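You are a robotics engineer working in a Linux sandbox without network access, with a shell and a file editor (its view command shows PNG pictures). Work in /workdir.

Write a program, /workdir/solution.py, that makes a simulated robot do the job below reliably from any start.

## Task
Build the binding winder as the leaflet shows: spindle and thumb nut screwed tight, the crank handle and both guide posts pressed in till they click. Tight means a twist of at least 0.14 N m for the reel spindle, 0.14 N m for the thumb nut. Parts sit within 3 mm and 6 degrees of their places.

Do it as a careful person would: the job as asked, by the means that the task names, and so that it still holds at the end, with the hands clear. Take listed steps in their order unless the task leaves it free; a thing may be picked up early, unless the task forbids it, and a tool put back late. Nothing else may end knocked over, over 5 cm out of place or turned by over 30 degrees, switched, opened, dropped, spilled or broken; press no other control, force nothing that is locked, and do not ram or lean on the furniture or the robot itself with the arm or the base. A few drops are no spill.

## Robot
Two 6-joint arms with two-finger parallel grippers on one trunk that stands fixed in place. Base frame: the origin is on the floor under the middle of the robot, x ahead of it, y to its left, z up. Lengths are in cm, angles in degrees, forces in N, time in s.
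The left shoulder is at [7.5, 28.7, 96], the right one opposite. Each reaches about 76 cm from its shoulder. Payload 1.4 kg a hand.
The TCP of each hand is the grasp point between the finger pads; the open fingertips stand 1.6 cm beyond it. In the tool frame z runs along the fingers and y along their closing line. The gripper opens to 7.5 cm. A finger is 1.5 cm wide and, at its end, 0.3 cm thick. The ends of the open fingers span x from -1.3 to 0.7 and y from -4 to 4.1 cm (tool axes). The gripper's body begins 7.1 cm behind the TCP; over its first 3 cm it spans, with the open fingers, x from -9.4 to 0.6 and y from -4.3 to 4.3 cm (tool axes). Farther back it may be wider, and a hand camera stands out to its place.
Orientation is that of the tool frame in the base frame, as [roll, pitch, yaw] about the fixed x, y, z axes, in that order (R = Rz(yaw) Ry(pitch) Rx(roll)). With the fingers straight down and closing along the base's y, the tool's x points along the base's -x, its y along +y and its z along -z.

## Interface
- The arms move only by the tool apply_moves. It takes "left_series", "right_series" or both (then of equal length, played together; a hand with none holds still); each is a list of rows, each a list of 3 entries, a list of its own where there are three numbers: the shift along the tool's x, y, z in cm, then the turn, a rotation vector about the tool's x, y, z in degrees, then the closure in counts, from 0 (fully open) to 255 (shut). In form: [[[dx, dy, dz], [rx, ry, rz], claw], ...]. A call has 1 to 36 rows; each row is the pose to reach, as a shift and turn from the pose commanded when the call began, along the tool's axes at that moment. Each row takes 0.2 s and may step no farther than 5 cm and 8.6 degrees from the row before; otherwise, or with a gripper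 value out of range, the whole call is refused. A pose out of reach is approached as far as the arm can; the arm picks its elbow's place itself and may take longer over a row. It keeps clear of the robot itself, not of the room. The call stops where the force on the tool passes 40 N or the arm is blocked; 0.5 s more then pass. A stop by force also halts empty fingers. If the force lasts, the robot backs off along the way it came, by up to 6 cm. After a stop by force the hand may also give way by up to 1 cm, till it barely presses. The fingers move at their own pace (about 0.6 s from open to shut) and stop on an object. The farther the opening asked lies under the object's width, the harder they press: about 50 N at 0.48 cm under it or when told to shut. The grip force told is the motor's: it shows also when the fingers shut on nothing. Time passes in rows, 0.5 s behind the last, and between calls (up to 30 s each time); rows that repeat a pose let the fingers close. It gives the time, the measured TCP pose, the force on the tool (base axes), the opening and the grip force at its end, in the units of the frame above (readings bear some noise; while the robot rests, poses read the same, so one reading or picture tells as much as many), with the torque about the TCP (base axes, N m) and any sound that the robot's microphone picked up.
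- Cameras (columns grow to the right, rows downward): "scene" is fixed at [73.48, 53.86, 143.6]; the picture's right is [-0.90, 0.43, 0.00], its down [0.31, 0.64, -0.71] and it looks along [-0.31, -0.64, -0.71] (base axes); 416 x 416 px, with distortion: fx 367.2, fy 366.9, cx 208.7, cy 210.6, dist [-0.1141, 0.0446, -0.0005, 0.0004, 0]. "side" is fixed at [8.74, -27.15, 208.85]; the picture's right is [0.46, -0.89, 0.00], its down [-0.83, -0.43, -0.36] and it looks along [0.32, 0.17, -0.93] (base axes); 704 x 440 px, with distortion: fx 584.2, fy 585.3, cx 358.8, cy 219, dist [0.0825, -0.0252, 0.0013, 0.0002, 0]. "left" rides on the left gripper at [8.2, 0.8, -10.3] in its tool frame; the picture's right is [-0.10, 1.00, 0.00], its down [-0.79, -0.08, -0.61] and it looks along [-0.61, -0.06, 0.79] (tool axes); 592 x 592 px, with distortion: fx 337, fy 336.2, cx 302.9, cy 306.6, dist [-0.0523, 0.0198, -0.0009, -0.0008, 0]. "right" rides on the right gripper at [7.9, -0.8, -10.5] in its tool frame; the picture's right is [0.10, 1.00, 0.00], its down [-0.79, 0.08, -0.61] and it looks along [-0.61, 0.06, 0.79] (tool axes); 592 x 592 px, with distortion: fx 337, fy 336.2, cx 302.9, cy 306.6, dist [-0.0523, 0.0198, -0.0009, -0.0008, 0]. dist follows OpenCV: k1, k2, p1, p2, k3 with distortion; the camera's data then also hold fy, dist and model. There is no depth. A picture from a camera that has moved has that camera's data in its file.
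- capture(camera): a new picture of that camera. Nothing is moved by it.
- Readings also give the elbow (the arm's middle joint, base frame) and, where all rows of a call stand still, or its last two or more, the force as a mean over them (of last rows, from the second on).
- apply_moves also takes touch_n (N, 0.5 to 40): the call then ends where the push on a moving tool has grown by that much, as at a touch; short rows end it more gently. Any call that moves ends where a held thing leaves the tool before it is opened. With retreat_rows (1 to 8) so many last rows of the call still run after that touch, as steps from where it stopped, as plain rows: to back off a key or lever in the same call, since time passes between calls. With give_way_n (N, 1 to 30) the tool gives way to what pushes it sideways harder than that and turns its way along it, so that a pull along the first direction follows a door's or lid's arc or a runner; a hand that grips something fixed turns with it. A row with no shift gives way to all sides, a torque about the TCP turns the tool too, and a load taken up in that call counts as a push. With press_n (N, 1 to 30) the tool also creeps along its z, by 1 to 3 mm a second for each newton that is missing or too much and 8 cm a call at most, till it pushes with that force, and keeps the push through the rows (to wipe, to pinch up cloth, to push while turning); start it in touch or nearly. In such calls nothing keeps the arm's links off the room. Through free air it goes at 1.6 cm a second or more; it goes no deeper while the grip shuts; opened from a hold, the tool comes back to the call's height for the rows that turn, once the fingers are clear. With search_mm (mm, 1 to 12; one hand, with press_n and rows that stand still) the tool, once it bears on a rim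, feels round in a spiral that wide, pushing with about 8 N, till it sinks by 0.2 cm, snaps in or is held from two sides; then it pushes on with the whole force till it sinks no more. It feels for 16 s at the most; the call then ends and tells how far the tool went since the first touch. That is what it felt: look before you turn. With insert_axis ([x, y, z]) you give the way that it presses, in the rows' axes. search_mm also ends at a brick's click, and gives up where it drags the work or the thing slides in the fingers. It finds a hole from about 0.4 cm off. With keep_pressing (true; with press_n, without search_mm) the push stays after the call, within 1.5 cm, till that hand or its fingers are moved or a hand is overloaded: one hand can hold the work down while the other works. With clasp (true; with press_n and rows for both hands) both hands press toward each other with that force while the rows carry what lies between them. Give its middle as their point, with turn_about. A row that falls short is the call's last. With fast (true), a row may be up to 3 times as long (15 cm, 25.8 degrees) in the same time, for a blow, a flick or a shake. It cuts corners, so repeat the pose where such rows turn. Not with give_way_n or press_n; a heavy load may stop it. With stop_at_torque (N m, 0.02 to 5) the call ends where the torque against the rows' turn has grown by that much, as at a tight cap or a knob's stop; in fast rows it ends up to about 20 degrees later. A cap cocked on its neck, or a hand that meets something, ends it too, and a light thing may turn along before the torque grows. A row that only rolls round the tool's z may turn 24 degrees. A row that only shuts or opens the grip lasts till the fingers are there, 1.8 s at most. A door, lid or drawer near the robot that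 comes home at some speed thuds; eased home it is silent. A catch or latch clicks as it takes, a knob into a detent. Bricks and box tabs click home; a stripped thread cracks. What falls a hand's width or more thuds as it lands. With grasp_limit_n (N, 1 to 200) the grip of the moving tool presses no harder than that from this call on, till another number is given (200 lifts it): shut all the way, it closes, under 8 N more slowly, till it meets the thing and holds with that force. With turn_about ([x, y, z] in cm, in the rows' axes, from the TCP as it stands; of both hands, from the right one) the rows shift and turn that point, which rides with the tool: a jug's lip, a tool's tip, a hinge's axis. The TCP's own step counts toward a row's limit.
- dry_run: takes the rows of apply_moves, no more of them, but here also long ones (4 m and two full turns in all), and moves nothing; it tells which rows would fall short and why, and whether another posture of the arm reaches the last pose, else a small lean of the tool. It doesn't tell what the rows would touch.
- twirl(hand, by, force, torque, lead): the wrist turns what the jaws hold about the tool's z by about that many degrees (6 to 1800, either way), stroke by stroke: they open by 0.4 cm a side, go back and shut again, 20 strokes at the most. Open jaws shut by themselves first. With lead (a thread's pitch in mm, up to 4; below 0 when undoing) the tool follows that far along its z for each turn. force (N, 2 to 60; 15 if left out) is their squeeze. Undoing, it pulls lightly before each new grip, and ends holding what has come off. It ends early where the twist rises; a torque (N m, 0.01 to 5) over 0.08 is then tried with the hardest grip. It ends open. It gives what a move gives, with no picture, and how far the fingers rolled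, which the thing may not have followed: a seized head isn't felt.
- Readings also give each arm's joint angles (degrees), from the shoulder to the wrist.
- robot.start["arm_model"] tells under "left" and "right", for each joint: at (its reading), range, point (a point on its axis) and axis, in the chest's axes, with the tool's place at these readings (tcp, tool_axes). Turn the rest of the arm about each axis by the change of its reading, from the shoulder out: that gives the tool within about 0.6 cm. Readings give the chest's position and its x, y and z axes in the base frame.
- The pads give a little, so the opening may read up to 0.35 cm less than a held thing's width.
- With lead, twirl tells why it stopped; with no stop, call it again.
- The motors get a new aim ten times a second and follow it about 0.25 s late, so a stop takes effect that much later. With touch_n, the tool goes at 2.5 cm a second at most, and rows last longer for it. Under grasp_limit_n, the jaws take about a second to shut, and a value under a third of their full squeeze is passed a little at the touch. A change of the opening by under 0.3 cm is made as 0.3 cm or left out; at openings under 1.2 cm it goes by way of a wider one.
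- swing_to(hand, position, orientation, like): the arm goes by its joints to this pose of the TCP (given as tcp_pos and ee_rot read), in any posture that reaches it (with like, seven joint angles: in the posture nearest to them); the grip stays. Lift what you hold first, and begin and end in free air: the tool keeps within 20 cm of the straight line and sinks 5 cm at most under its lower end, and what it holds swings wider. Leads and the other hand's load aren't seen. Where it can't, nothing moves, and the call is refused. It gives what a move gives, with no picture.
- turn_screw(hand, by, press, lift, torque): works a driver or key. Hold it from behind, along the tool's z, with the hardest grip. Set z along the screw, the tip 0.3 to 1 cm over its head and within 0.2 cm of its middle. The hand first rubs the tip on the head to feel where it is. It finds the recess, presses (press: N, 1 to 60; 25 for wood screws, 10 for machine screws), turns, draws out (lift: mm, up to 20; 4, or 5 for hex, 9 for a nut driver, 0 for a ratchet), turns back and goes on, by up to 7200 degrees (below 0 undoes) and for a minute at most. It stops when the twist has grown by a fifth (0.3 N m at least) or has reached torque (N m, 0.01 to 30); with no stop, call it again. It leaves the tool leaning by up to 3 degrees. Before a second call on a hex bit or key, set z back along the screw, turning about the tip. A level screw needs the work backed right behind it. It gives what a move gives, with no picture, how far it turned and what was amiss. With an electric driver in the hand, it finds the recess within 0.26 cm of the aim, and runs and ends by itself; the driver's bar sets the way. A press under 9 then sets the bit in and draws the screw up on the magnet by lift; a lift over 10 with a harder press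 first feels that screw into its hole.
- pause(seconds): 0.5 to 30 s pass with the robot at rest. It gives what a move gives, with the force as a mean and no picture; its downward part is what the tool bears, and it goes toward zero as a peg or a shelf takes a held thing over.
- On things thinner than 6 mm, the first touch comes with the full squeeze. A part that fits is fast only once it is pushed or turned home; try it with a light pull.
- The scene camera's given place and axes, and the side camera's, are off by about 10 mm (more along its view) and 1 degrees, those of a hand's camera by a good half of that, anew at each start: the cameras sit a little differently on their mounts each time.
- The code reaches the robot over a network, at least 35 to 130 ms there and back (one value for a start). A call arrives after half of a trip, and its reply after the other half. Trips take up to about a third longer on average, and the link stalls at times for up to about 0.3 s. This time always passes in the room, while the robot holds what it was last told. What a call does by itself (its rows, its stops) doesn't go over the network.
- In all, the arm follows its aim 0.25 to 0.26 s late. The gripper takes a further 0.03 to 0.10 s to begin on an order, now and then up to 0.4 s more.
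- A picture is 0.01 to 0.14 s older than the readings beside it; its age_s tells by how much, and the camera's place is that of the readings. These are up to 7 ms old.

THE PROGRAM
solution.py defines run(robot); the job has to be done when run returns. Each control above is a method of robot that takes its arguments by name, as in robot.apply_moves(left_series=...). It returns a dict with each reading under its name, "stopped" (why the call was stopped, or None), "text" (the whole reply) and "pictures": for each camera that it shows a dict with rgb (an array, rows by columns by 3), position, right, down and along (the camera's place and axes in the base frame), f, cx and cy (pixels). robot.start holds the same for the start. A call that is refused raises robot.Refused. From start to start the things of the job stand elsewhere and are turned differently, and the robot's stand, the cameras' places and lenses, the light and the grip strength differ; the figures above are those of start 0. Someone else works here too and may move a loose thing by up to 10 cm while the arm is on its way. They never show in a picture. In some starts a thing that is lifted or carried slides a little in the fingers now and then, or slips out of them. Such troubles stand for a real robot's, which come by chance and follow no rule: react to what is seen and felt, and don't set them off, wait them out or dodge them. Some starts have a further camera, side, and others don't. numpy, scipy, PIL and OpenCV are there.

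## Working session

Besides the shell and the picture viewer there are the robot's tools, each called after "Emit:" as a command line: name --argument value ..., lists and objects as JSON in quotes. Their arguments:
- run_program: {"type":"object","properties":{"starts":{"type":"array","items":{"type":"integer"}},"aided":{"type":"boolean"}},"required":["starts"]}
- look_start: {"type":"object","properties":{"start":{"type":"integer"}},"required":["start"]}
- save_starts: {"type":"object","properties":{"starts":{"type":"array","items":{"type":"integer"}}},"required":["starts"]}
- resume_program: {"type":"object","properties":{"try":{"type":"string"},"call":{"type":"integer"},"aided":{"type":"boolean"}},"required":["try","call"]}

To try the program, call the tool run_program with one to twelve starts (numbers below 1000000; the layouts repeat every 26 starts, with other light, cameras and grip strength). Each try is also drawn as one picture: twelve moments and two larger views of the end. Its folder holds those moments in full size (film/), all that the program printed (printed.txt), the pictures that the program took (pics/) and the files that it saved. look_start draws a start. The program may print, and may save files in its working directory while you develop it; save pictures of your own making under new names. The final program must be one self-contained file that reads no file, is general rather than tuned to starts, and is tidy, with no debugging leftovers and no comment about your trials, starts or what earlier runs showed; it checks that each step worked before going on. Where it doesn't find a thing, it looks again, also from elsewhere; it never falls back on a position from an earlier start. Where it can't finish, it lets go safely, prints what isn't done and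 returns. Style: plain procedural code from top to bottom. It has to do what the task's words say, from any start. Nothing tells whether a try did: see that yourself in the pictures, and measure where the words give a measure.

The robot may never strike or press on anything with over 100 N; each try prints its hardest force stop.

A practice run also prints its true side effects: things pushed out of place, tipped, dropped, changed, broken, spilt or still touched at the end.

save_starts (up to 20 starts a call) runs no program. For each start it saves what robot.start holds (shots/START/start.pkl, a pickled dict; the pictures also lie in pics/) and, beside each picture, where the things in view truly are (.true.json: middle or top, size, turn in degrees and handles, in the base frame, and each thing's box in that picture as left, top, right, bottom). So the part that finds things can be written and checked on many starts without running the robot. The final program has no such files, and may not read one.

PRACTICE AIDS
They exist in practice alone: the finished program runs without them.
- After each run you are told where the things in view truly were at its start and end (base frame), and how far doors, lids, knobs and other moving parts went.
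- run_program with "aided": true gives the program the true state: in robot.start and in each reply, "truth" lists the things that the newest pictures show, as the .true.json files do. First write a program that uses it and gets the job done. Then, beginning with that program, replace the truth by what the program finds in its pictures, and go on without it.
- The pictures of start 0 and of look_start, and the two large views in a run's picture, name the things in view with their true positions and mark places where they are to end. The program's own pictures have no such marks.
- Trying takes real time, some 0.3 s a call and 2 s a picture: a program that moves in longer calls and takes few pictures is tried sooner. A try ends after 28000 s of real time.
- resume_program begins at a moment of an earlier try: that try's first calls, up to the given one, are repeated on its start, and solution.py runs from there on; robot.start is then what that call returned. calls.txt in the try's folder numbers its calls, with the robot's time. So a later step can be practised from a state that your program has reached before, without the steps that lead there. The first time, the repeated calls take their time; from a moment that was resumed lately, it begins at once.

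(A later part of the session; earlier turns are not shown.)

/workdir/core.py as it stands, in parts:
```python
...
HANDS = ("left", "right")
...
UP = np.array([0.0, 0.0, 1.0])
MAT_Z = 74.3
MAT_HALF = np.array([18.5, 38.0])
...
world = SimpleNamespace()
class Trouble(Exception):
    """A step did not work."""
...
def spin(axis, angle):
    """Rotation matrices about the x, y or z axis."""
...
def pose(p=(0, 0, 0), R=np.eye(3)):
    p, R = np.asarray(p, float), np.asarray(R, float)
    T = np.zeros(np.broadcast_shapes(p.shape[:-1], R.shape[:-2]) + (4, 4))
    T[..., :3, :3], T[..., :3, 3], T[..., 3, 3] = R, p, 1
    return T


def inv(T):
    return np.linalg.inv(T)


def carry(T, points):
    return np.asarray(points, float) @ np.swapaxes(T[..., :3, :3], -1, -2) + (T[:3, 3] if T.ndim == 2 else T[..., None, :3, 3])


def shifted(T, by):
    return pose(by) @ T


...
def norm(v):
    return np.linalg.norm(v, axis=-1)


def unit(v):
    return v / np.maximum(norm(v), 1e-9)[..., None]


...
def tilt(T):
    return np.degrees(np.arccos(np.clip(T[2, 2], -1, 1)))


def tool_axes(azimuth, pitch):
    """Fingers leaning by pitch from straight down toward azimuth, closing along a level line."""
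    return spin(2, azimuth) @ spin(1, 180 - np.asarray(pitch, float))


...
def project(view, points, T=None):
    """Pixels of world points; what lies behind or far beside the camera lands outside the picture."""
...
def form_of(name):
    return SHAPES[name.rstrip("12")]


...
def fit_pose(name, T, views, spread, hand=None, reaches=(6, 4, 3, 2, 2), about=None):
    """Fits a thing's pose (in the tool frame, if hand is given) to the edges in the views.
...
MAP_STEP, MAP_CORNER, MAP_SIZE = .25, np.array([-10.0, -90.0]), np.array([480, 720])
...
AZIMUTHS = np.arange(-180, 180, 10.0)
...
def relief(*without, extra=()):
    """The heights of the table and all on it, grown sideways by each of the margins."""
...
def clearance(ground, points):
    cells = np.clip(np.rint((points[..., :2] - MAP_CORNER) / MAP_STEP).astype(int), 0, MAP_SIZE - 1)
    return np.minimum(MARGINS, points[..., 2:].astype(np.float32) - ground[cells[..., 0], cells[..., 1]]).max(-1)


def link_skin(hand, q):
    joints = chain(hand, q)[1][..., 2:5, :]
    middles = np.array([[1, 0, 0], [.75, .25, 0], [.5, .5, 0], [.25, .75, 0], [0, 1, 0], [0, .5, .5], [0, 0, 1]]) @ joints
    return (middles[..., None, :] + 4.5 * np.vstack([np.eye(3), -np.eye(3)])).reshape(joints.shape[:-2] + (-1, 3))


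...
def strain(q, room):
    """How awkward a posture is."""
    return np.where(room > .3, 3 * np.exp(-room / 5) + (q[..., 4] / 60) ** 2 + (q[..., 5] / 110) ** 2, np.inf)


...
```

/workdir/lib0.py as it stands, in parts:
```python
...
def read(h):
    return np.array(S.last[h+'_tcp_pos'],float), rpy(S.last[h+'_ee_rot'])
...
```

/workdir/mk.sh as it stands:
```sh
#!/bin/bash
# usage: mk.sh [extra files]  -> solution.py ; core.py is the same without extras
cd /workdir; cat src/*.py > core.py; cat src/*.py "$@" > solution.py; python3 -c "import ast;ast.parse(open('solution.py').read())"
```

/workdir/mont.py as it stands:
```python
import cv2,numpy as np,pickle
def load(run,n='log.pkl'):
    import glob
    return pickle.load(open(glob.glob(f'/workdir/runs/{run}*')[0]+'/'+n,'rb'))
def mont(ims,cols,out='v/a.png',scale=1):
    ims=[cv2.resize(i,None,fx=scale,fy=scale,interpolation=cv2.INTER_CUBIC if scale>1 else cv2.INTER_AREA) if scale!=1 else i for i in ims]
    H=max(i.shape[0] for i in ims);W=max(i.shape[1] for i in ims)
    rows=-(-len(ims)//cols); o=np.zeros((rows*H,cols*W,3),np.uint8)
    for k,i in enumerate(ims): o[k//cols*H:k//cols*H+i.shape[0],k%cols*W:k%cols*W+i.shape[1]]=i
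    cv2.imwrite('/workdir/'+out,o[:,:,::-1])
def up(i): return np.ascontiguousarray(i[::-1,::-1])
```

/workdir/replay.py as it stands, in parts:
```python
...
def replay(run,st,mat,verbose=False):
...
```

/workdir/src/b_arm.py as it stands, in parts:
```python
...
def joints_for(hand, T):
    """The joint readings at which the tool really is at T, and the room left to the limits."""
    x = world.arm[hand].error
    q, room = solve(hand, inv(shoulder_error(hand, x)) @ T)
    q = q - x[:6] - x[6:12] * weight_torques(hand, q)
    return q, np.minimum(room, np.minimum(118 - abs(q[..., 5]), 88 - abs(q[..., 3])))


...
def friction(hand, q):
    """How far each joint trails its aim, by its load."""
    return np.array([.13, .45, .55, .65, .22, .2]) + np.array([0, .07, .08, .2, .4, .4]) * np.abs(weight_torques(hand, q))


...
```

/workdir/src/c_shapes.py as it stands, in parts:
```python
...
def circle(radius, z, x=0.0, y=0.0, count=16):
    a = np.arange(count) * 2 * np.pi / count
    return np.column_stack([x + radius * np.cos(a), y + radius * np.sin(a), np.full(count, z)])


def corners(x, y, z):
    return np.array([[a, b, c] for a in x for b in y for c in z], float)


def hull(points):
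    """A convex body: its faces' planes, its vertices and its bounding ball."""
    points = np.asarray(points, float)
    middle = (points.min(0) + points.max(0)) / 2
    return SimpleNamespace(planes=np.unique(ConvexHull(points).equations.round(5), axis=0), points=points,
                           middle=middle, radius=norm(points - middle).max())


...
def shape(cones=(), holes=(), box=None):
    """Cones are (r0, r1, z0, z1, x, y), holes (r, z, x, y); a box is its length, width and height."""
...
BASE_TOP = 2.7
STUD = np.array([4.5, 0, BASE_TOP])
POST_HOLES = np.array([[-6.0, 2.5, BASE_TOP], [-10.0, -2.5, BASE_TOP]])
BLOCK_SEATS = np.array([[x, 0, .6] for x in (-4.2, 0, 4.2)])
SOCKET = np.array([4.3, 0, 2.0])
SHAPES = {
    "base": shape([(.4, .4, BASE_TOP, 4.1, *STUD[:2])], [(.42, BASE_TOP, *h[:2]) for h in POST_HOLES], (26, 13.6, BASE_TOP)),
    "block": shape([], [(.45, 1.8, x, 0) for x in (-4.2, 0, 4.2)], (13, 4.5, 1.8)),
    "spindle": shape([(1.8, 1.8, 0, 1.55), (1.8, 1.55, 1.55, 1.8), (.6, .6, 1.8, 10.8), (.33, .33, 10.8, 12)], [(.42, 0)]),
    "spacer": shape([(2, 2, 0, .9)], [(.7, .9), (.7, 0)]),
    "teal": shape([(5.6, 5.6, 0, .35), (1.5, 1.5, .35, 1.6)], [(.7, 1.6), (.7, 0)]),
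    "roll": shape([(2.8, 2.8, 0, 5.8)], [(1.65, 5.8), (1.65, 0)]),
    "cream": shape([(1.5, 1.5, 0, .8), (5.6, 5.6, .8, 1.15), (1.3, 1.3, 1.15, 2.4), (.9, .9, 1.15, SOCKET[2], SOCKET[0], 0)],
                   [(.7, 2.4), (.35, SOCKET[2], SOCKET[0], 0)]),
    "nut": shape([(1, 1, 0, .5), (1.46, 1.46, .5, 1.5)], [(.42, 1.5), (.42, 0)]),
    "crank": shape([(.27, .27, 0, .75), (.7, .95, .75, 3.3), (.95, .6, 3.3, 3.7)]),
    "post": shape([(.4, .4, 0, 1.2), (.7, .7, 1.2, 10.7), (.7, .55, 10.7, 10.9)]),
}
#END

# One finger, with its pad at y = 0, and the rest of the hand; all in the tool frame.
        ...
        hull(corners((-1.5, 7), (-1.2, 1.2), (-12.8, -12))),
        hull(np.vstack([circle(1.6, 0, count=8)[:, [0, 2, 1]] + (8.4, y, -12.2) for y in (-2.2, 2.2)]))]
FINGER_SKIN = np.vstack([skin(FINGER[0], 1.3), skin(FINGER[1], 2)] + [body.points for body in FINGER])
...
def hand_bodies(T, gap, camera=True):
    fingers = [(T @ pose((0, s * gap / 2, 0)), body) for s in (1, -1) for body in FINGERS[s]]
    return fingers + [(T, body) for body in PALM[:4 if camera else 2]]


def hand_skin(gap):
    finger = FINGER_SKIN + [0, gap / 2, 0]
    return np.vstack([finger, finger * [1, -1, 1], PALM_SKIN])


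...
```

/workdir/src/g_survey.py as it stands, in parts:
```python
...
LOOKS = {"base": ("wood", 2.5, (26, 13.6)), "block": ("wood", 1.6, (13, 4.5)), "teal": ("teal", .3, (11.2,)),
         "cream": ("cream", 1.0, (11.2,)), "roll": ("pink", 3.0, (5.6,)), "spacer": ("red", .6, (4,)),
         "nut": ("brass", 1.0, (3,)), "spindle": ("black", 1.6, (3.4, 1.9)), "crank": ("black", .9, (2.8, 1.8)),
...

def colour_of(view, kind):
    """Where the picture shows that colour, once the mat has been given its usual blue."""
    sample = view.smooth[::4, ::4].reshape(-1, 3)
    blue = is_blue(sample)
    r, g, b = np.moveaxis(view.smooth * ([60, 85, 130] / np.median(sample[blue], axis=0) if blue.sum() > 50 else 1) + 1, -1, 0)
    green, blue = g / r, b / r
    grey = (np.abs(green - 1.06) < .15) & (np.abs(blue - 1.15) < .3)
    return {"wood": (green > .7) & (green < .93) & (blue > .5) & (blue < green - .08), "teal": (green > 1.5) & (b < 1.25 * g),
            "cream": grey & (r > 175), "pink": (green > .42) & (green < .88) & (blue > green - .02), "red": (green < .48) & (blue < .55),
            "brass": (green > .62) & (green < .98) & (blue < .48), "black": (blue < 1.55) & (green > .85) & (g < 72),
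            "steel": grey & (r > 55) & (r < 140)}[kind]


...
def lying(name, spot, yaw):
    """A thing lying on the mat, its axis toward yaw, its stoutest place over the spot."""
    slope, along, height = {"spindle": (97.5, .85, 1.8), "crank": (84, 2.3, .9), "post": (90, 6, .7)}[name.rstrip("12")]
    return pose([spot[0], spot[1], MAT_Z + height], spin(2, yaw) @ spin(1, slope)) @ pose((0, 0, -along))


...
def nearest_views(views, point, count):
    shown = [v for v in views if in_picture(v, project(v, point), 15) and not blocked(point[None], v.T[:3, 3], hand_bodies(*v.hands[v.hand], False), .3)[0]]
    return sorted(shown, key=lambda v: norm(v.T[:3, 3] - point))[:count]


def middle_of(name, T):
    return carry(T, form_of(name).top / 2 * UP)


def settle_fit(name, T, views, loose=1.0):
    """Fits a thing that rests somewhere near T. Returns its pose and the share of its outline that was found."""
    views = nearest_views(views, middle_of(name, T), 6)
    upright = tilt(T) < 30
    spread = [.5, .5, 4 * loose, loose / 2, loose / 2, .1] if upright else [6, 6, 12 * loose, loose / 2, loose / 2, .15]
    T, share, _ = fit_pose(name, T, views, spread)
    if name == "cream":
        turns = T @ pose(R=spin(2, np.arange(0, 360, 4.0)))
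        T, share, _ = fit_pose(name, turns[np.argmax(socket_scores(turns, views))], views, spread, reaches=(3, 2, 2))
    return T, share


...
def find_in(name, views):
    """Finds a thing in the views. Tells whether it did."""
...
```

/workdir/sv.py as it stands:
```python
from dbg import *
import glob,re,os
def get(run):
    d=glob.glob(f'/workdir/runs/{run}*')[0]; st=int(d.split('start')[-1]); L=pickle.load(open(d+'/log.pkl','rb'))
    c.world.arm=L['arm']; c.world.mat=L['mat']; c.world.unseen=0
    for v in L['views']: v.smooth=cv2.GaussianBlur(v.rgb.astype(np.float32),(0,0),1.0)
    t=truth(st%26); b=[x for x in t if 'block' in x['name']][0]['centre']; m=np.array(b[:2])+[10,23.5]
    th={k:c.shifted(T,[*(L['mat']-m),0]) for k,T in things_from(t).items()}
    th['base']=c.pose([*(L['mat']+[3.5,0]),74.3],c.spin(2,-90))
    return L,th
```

View /workdir/v/a.png

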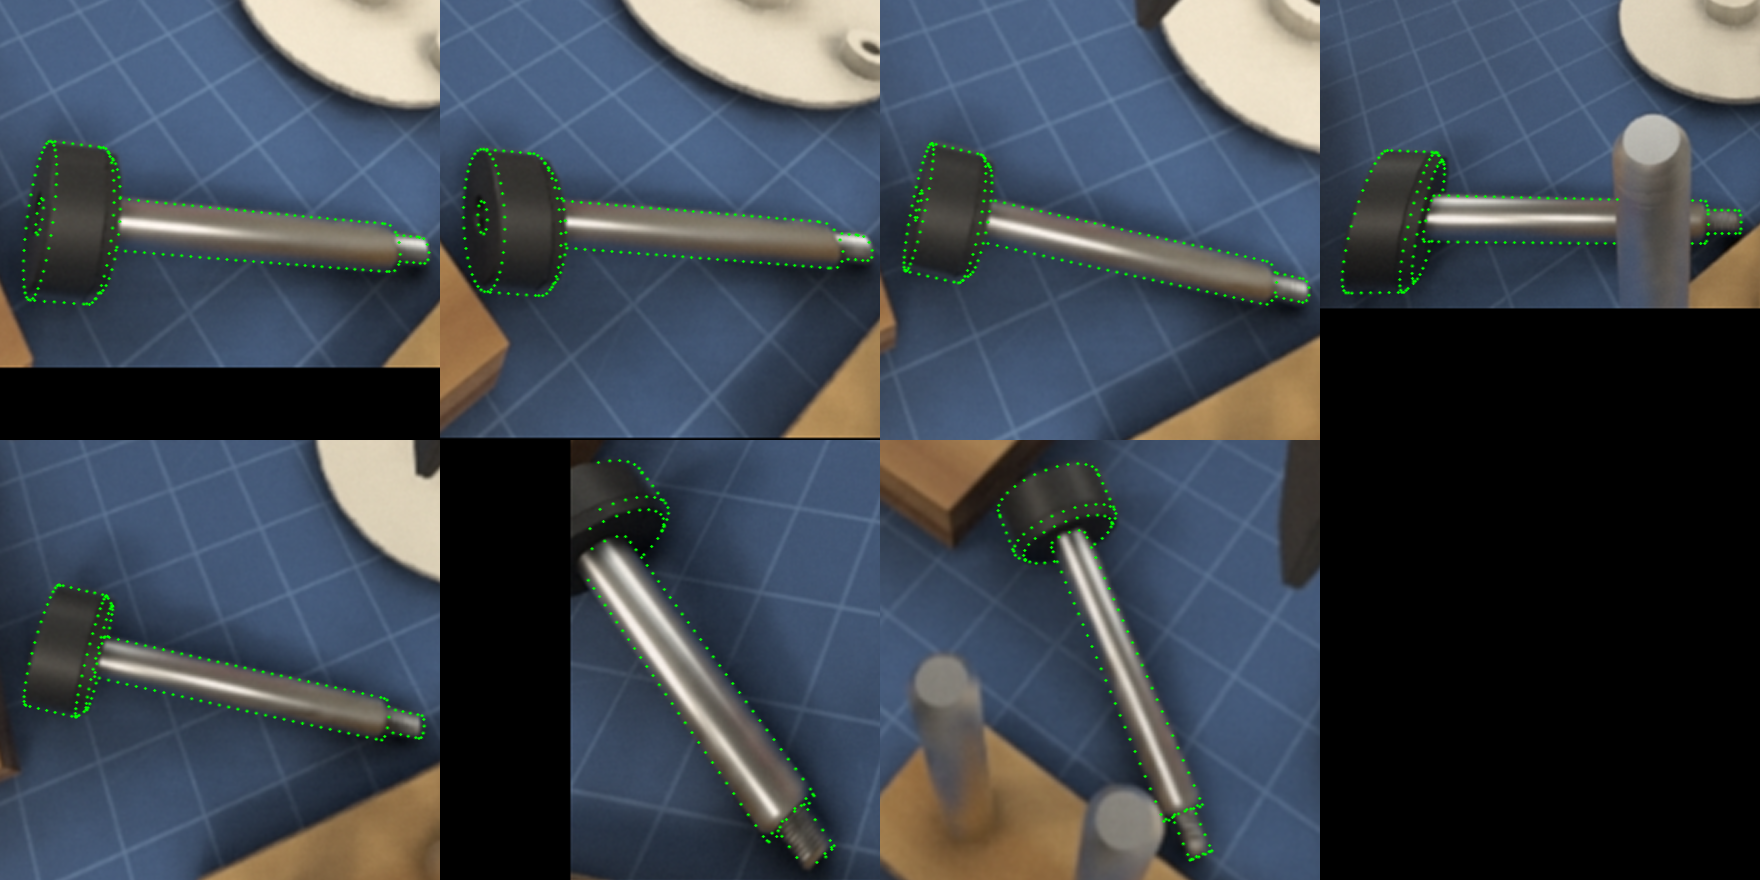

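```bash
cd /workdir && python3 - <<'E'
from mont import *
for r in('008_start4','008_start11','008_start19'):
    L=load(r); o=[]
    for l in L:
        for t in l['rd'].get('truth',[]):
            if 'spindle' in t['name'] or 'crank' in t['name']:
                k=(t['name'][:5],t['centre'],t['yaw'],t['tilt'])
                if k not in o: o.append(k)
    print(r,o)
E
```

```text
008_start4 [('reel ', [39.8, -22.8, 75.5], -42.0, 98), ('crank', [34.8, -3.6, 75.1], -147.0, 84)]
008_start11 [('reel ', [37.0, 0.2, 75.5], -165.0, 98), ('crank', [44.1, -25.6, 75.1], -161.0, 84)]
008_start19 [('reel ', [33.9, -2.9, 75.5], 128.0, 98), ('crank', [27.8, -38.5, 75.1], -66.0, 84)]
```

```bash
cd /workdir && python3 - <<'E'
s=open('src/c_shapes.py').read()
a=s.index('SHAPES = {'); b=s.index('#END')
s=s[:a]+'''SHAPES = {
    "base": shape([(.4, .4, BASE_TOP, 3.95, *STUD[:2]), (.4, .3, 3.95, 4.1, *STUD[:2])],
                  [(.37, BASE_TOP, *hole[:2]) for hole in POST_HOLES], (26, 13.6, BASE_TOP)),
    "block": shape([], [(.33, 1.8, *seat[:2]) for seat in BLOCK_SEATS], (13, 4.5, 1.8)),
    "spindle": shape([(1.8, 1.8, 0, 1.6), (1.8, 1.6, 1.6, 1.8), (.6, .6, 1.8, 10.7), (.32, .32, 10.7, 11.95)], [(.4, 0)]),
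    "spacer": shape([(2, 2, 0, .9)], [(.62, .9), (.62, 0)]),
    "teal": shape([(5.6, 5.6, 0, .33), (1.5, 1.5, .33, 1.58)], [(.6, 1.58), (.6, 0)]),
    "roll": shape([(2.8, 2.8, 0, 5.8)], [(1.63, 5.8), (1.63, 0)]),
    "cream": shape([(1.5, 1.5, 0, .88), (5.62, 5.62, .88, 1.16), (1.35, 1.35, 1.16, 2.38), (.93, .93, 1.16, SOCKET[2], *SOCKET[:2])],
                   [(.6, 2.38), (.32, SOCKET[2], *SOCKET[:2])]),
    "nut": shape([(1, 1, 0, .5), (1.45, 1.45, .5, 1.45)], [(.37, 1.45), (.37, 0)]),
    "crank": shape([(.15, .26, 0, .15), (.26, .26, .15, .75), (.7, .94, .75, 3.3), (.94, .58, 3.3, 3.63)]),
    "post": shape([(.35, .35, 0, 1.2), (.7, .7, 1.2, 10.65), (.7, .52, 10.65, 10.92)]),
}
'''+s[b:]
open('src/c_shapes.py','w').write(s)
s=open('src/g_survey.py').read()
s=s.replace('"roll": ("pink", 3.0, (5.6,))','"roll": ("pink", 5.6, (5.6,))')
s=s.replace("views = nearest_views(views, middle_of(name, T), 6)","views = nearest_views(views, middle_of(name, T), 8)")
s=s.replace("""[6, 6, 12 * loose, loose / 2, loose / 2, .15]
    T, share, _ = fit_pose(name, T, views, spread)""","""[3, 3, 12 * loose, loose / 2, loose / 2, .06]
    T, share, _ = fit_pose(name, T, views, spread, about=None if upright else LYING[name.rstrip("12")][1])""")
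s=s.replace('''{"spindle": (97.5, .85, 1.8), "crank": (84, 2.3, .9), "post": (90, 6, .7)}[name.rstrip("12")]''','LYING[name.rstrip("12")]')
s=s.replace('''

def colour_of(''','''# For things that can lie: the slope of the axis from upright, and the place on it that stays at a known height.
LYING = {"spindle": (98, .9, 1.88), "crank": (84.5, 2.3, .85), "post": (90, 6, .7)}


def colour_of(''')
open('src/g_survey.py','w').write(s)
s=open('src/b_arm.py').read()
s=s.replace("np.array([.13, .45, .55, .65, .22, .2])","np.array([.3, .5, .5, .7, .5, .5])")
open('src/b_arm.py','w').write(s)
E
cat > src/h_plan.py <<'E'


# ---------------------------------------------------------------- choosing holds

# Where a part may be gripped: its width there, the height on its axis, and what speaks against it.
# For flat parts, the height is that of the face which the fingertips must stay above.
GRIPS = {"spindle": [(1.2, 4, 0), (1.2, 6.5, .2), (1.2, 9.3, .6), (3.6, .9, 1)], "roll": [(5.6, 3.6, 0), (5.6, 4.8, .5)],
         "crank": [(1.75, 2.4, 0)], "post": [(1.4, 9.3, 0), (1.4, 6.5, .3)],
         "spacer": [(4, 0, 0)], "teal": [(3, .33, 0)], "cream": [(2.7, 1.16, 0)], "nut": [(2.95, .15, 0)]}
FLAT = ("spacer", "teal", "cream", "nut")
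PAD = np.array([0, 0, 1.0])
ELBOW_ROOM = .8


def opening_for(hold):
    return min(7.5, hold.width + 2 * ELBOW_ROOM)


def holds_on(name):
    """The ways to grip a part, each with its tool poses all round the part's axis, in the part's frame."""
    found, form = [], form_of(name)
    for width, height, cost in GRIPS[name.rstrip("12")]:
        for pitch in np.arange(-35, 63, 2.5) if name in FLAT else np.arange(-100, 106, 5.0):
            lean = np.radians(pitch)
            level = height + (name in FLAT) * (.2 + .55 * (np.cos(lean) + abs(np.sin(lean))))
            hold = SimpleNamespace(width=width, pitch=pitch, height=level, cost=cost + (pitch / 90) ** 2,
                                   poses=pose(level * UP, tool_axes(AZIMUTHS, pitch)) @ pose(-PAD))
            points = carry(inv(hold.poses[0]), form.skin)
            depth = [(carry(inv(T), points) @ body.planes[:, :3].T + body.planes[:, 3]).max(1).min()
                     for T, body in hand_bodies(np.eye(4), opening_for(hold))]
            if min(depth[:4]) > .08 and min(depth[4:]) > .5:
                found.append(hold)
    return found


def way_off(T):
    """The direction nearest to straight up in which open fingers leave what is between them."""
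    return unit(UP - T[..., :3, 1] * T[..., 2:3, 1])


def pose_costs(hand, poses, gap, ground, rise):
    """How awkward it is to have the tool at these poses and to rise from them; infinite where it can't be done."""
    q, room = joints_for(hand, poses)
    room = np.minimum(room, joints_for(hand, pose(rise * way_off(poses)) @ poses)[1])
    cost = strain(q, room) + (poses[..., 2, 1] / .25) ** 2
    k = np.nonzero(cost < 12)
    if len(k[0]):
        points = hand_skin(gap)
        comfort = np.clip(.25 + .15 * (norm(points[:, [0, 2]] - [0, 1.5]) - .6), .25, 1.5)
        ease = np.minimum((clearance(ground, carry(poses[k], points)) / comfort).min(-1), clearance(ground, link_skin(hand, q[k])).min(-1))
        cost[k] += np.where(ease > .28, 6 * (1 - np.minimum(ease, 1)) ** 2, np.inf)
    return np.where(cost < 12, cost, np.inf)


def hold_costs(holds, stops, ground):
    """For each hand, hold, stop and azimuth: the cost of holding a part there. A stop is (pose, rise, cost)."""
    table = np.zeros((2, len(holds), len(stops), len(AZIMUTHS)))
    for gap in {opening_for(hold) for hold in holds}:
        k = [i for i, hold in enumerate(holds) if opening_for(hold) == gap]
        poses, own = np.array([holds[i].poses for i in k]), np.array([holds[i].cost for i in k])
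        for h, hand in enumerate(HANDS):
            for s, (T, rise, cost) in enumerate(stops):
                table[h, k, s] = pose_costs(hand, T @ poses, gap, ground, rise) + cost + own[:, None] / 2
    return table


def free_spots(name, ground):
    """Poses in which a part can be put down on the mat for a new grip."""
    spots = []
    ahead, aside = (a.ravel() for a in np.meshgrid(np.arange(-14, 15, 2.0), np.arange(-34, 35, 2.0)))
    points = np.column_stack([ahead + world.mat[0], aside + world.mat[1], 0 * ahead + MAT_Z])
    starts = [] if name == "crank" else [pose()]
    starts += [shifted(lying(name, (0, 0), yaw), -MAT_Z * UP) for yaw in range(0, 360, 30) if name in ("spindle", "crank")]
    for start in starts:
        footprint = (carry(start, form_of(name).skin) * [1, 1, 0] + 1.6 * UP) + points[:, None]
        on_mat = (np.abs(footprint[..., :2] - world.mat) < MAT_HALF - 1).all((1, 2))
        cells = np.rint((footprint[..., :2] - MAP_CORNER) / MAP_STEP).astype(int)
        free = points[on_mat & (ground[cells[..., 0], cells[..., 1], -1] < MAT_Z + .01).all(1)]
        for wish in ((40, 0), (50, 0), (42, 22), (42, -20), (52, 24), (50, -24)) if len(free) else ():
            T = shifted(start, free[np.argmin(norm(free[:, :2] - wish))])
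            spots += [T] * all(np.abs(T - other).max() > .1 for other in spots)
    return spots


def plan_move(name, goals):
    """The first pick and place on the best way to one of the goals, by way of the mat where one grip won't do."""
    holds, ground = holds_on(name), relief(name)
    start = hold_costs(holds, [(world.things[name], 3, 0)], ground)[:, :, 0]
    end = hold_costs(holds, goals, ground)
    direct = start.min(2) + end.min((2, 3))
    stops, best = goals, direct.min()
    if best > 9:
        spots = [(T, 3, 0) for T in free_spots(name, ground)]
        relay = hold_costs(holds, spots, ground)
        each = relay.min(3).reshape(-1, len(spots))
        onward = (each + end.min((2, 3)).reshape(-1, 1)).min(0, initial=np.inf) + 6
        onward = np.minimum(onward, ((each[:, :, None] + each[:, None]).min(0) + onward + 6).min(1, initial=np.inf))
        if (start.min(2).reshape(-1, 1) + each + onward).min(initial=np.inf) < best:
            stops, end = spots, relay + onward[:, None]
    total = start.min(2) + end.min((2, 3))
    if not np.isfinite(total.min()):
        raise Trouble("no grip reaches both the " + name + " and its place")
    h, i = np.unravel_index(total.argmin(), total.shape)
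    s, a = np.unravel_index(end[h, i].argmin(), end[h, i].shape)
    return SimpleNamespace(hand=HANDS[h], hold=holds[i], pick=holds[i].poses[start[h, i].argmin()], final=stops is goals,
                           goal=stops[s][0], rise=stops[s][1], tool=stops[s][0] @ holds[i].poses[a], cost=total.min())
E
./mk.sh; cat > t4.py <<'E'
from sv import *
import sys,time
def goals(n):
    B=c.world.things['base']; S=B@c.pose(c.STUD)
    seat={'spindle':0,'spacer':1.8,'teal':2.7,'roll':3.03,'cream':7.95,'nut':10.7}
    if n=='crank': return [(S@c.pose((4.3,0,9.2)),3,0)]
    if n.startswith('post'): return [(B@c.pose(c.POST_HOLES[int(n[-1])-1]-[0,0,1.2]),3,0)]
    if n in('spindle','nut'): return [(S@c.pose((0,0,seat[n])),3,0)]
    return [(S@c.pose((0,0,seat[n]+d)),12.8-seat[n]-d,.6*d) for d in(0,1,2,3,4.5)]
def show(n):
    for k in range(4):
        t=time.time()
        try: p=c.plan_move(n,goals(n))
        except c.Trouble as e: print('   ',n,'FAIL'); break
        T=c.world.things[n]@p.pick
        print('   ',n,p.hand,'pitch',p.hold.pitch,'h %.1f'%p.hold.height,'lean %.0f'%np.degrees(np.arcsin(T[2,1])),'cost %.1f'%p.cost,'final drop %.1f'%(p.goal[2,3]-goals(n)[0][0][2,3]) if p.final else ('relay',p.goal[:3,3],round(c.tilt(p.goal))),'%.1fs'%(time.time()-t))
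        if p.final: break
        c.world.things[n]=p.goal
    c.world.things[n]=goals(n)[0][0]
if __name__=='__main__':
  for run in sys.argv[1:]:
    L,th=get(run); c.world.things={}
    for n in('base','block','post1','post2','teal','cream','roll','spacer','nut','spindle','crank'):
        if not c.find_in(n,L['views']): print(n,'NOT FOUND')
    for n in('spindle','spacer','teal','roll','cream','nut','crank','post1','post2'): show(n)
E
python3 t4.py 009_start0 009_start9
```

```text
    spindle FAIL
    spacer right pitch 47.5 h 1.0 lean -0 cost 1.1 final drop 1.0 0.2s
    teal left pitch 50.0 h 1.3 lean 0 cost 0.4 final drop 0.0 0.2s
    roll right pitch 35.0 h 3.6 lean 0 cost 0.2 final drop 0.0 0.4s
    cream right pitch 35.0 h 2.1 lean -0 cost 0.2 final drop 0.0 0.2s
    nut right pitch 25.0 h 1.1 lean 0 cost 2.6 final drop 0.0 0.1s
    crank right pitch -70.0 h 2.4 lean 0 cost 4.0 final drop 0.0 0.1s
    post1 right pitch 45.0 h 9.3 lean -0 cost 0.3 final drop 0.0 0.2s
    post2 right pitch 40.0 h 9.3 lean 0 cost 0.3 final drop 0.0 0.2s
    spindle right pitch 70.0 h 4.0 lean -20 cost 5.2 final drop 0.0 0.2s
    spacer left pitch 52.5 h 1.0 lean 0 cost 4.7 final drop 0.0 0.1s
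    teal FAIL
    roll left pitch 60.0 h 3.6 lean -0 cost 0.8 final drop 0.0 0.3s
    cream right pitch 55.0 h 2.1 lean -0 cost 2.4 final drop 0.0 0.1s
    nut FAIL
    crank right pitch 75.0 h 2.4 lean -0 cost 1.6 final drop 0.0 0.1s
    post1 left pitch 60.0 h 9.3 lean 0 cost 0.5 final drop 0.0 0.1s
    post2 left pitch 60.0 h 9.3 lean 0 cost 0.5 final drop 0.0 0.2s
```

```bash
cd /workdir && python3 - <<'E'
s=open('src/c_shapes.py').read()
s=s.replace("hull(np.vstack([circle(1.6, 0, count=8)[:, [0, 2, 1]] + (8.4, y, -12.2) for y in (-2.2, 2.2)]))]","hull(corners((-1.1, 1.1), (-2.1, 2.1), (-1.1, 1.1)) @ spin(1, 37.6) + (8.4, 0, -12.2))]")
open('src/c_shapes.py','w').write(s)
s=open('src/h_plan.py').read()
s=s.replace("np.arange(-35, 63, 2.5) if name in FLAT else np.arange(-100, 106, 5.0)","np.arange(-35, 63, 2.5) if name in FLAT else np.arange(-150, 151, 5.0)")
open('src/h_plan.py','w').write(s)
E
./mk.sh; python3 t4.py 009_start0 009_start9; python3 - <<'E'
import sys; sys.path.insert(0,'/workdir')
from sv import *
V,th=pickle.load(open('/workdir/v4.pkl','rb'))
ims=[]
for r in ('008_start4',):
  W=replay(r,4,(43.2,-3))
  for v in W[-5:-1]:
    T=v.hands['right'][0]; o=cv2.resize(v.rgb,None,fx=1.5,fy=1.5,interpolation=cv2.INTER_CUBIC)
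    for S,b in c.hand_bodies(T,v.hands['right'][1]):
        p=c.project(v,c.carry(S,b.points))*1.5+.25
        cv2.polylines(o,[cv2.convexHull(p.astype(np.int32))],True,(0,255,0),1)
    ims.append(up(o))
mont(ims,2)
E
```

```text
    spindle right pitch 145.0 h 4.0 lean -0 cost 10.9 ('relay', array([42.05, 20.73, 76.31]), 98) 5.5s
    spindle left pitch 70.0 h 4.0 lean 0 cost 1.2 final drop 0.0 0.3s
    spacer left pitch 52.5 h 1.0 lean 0 cost 0.8 final drop 0.0 0.2s
    teal left pitch 50.0 h 1.3 lean 0 cost 0.4 final drop 0.0 0.2s
    roll right pitch 35.0 h 3.6 lean 0 cost 0.2 final drop 0.0 0.4s
    cream right pitch 35.0 h 2.1 lean -0 cost 0.2 final drop 0.0 0.2s
    nut right pitch 25.0 h 1.1 lean 0 cost 2.6 final drop 0.0 0.1s
    crank right pitch -70.0 h 2.4 lean 0 cost 4.0 final drop 0.0 0.1s
    post1 right pitch 45.0 h 9.3 lean -0 cost 0.3 final drop 0.0 0.2s
    post2 right pitch 40.0 h 9.3 lean 0 cost 0.3 final drop 0.0 0.2s
    spindle right pitch 70.0 h 4.0 lean -20 cost 5.2 final drop 0.0 0.3s
    spacer left pitch 52.5 h 1.0 lean 0 cost 3.3 final drop 0.0 0.1s
    teal left pitch 55.0 h 1.3 lean -0 cost 3.3 final drop 0.0 0.1s
    roll left pitch 60.0 h 3.6 lean -0 cost 0.8 final drop 0.0 0.4s
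    cream right pitch 57.5 h 2.1 lean -0 cost 2.1 final drop 0.0 0.1s
    nut left pitch 55.0 h 1.1 lean 0 cost 3.6 final drop 0.0 0.1s
    crank right pitch 75.0 h 2.4 lean -0 cost 1.6 final drop 0.0 0.1s
    post1 left pitch 60.0 h 9.3 lean 0 cost 0.5 final drop 0.0 0.2s
    post2 left pitch 60.0 h 9.3 lean 0 cost 0.5 final drop 0.0 0.2s
```

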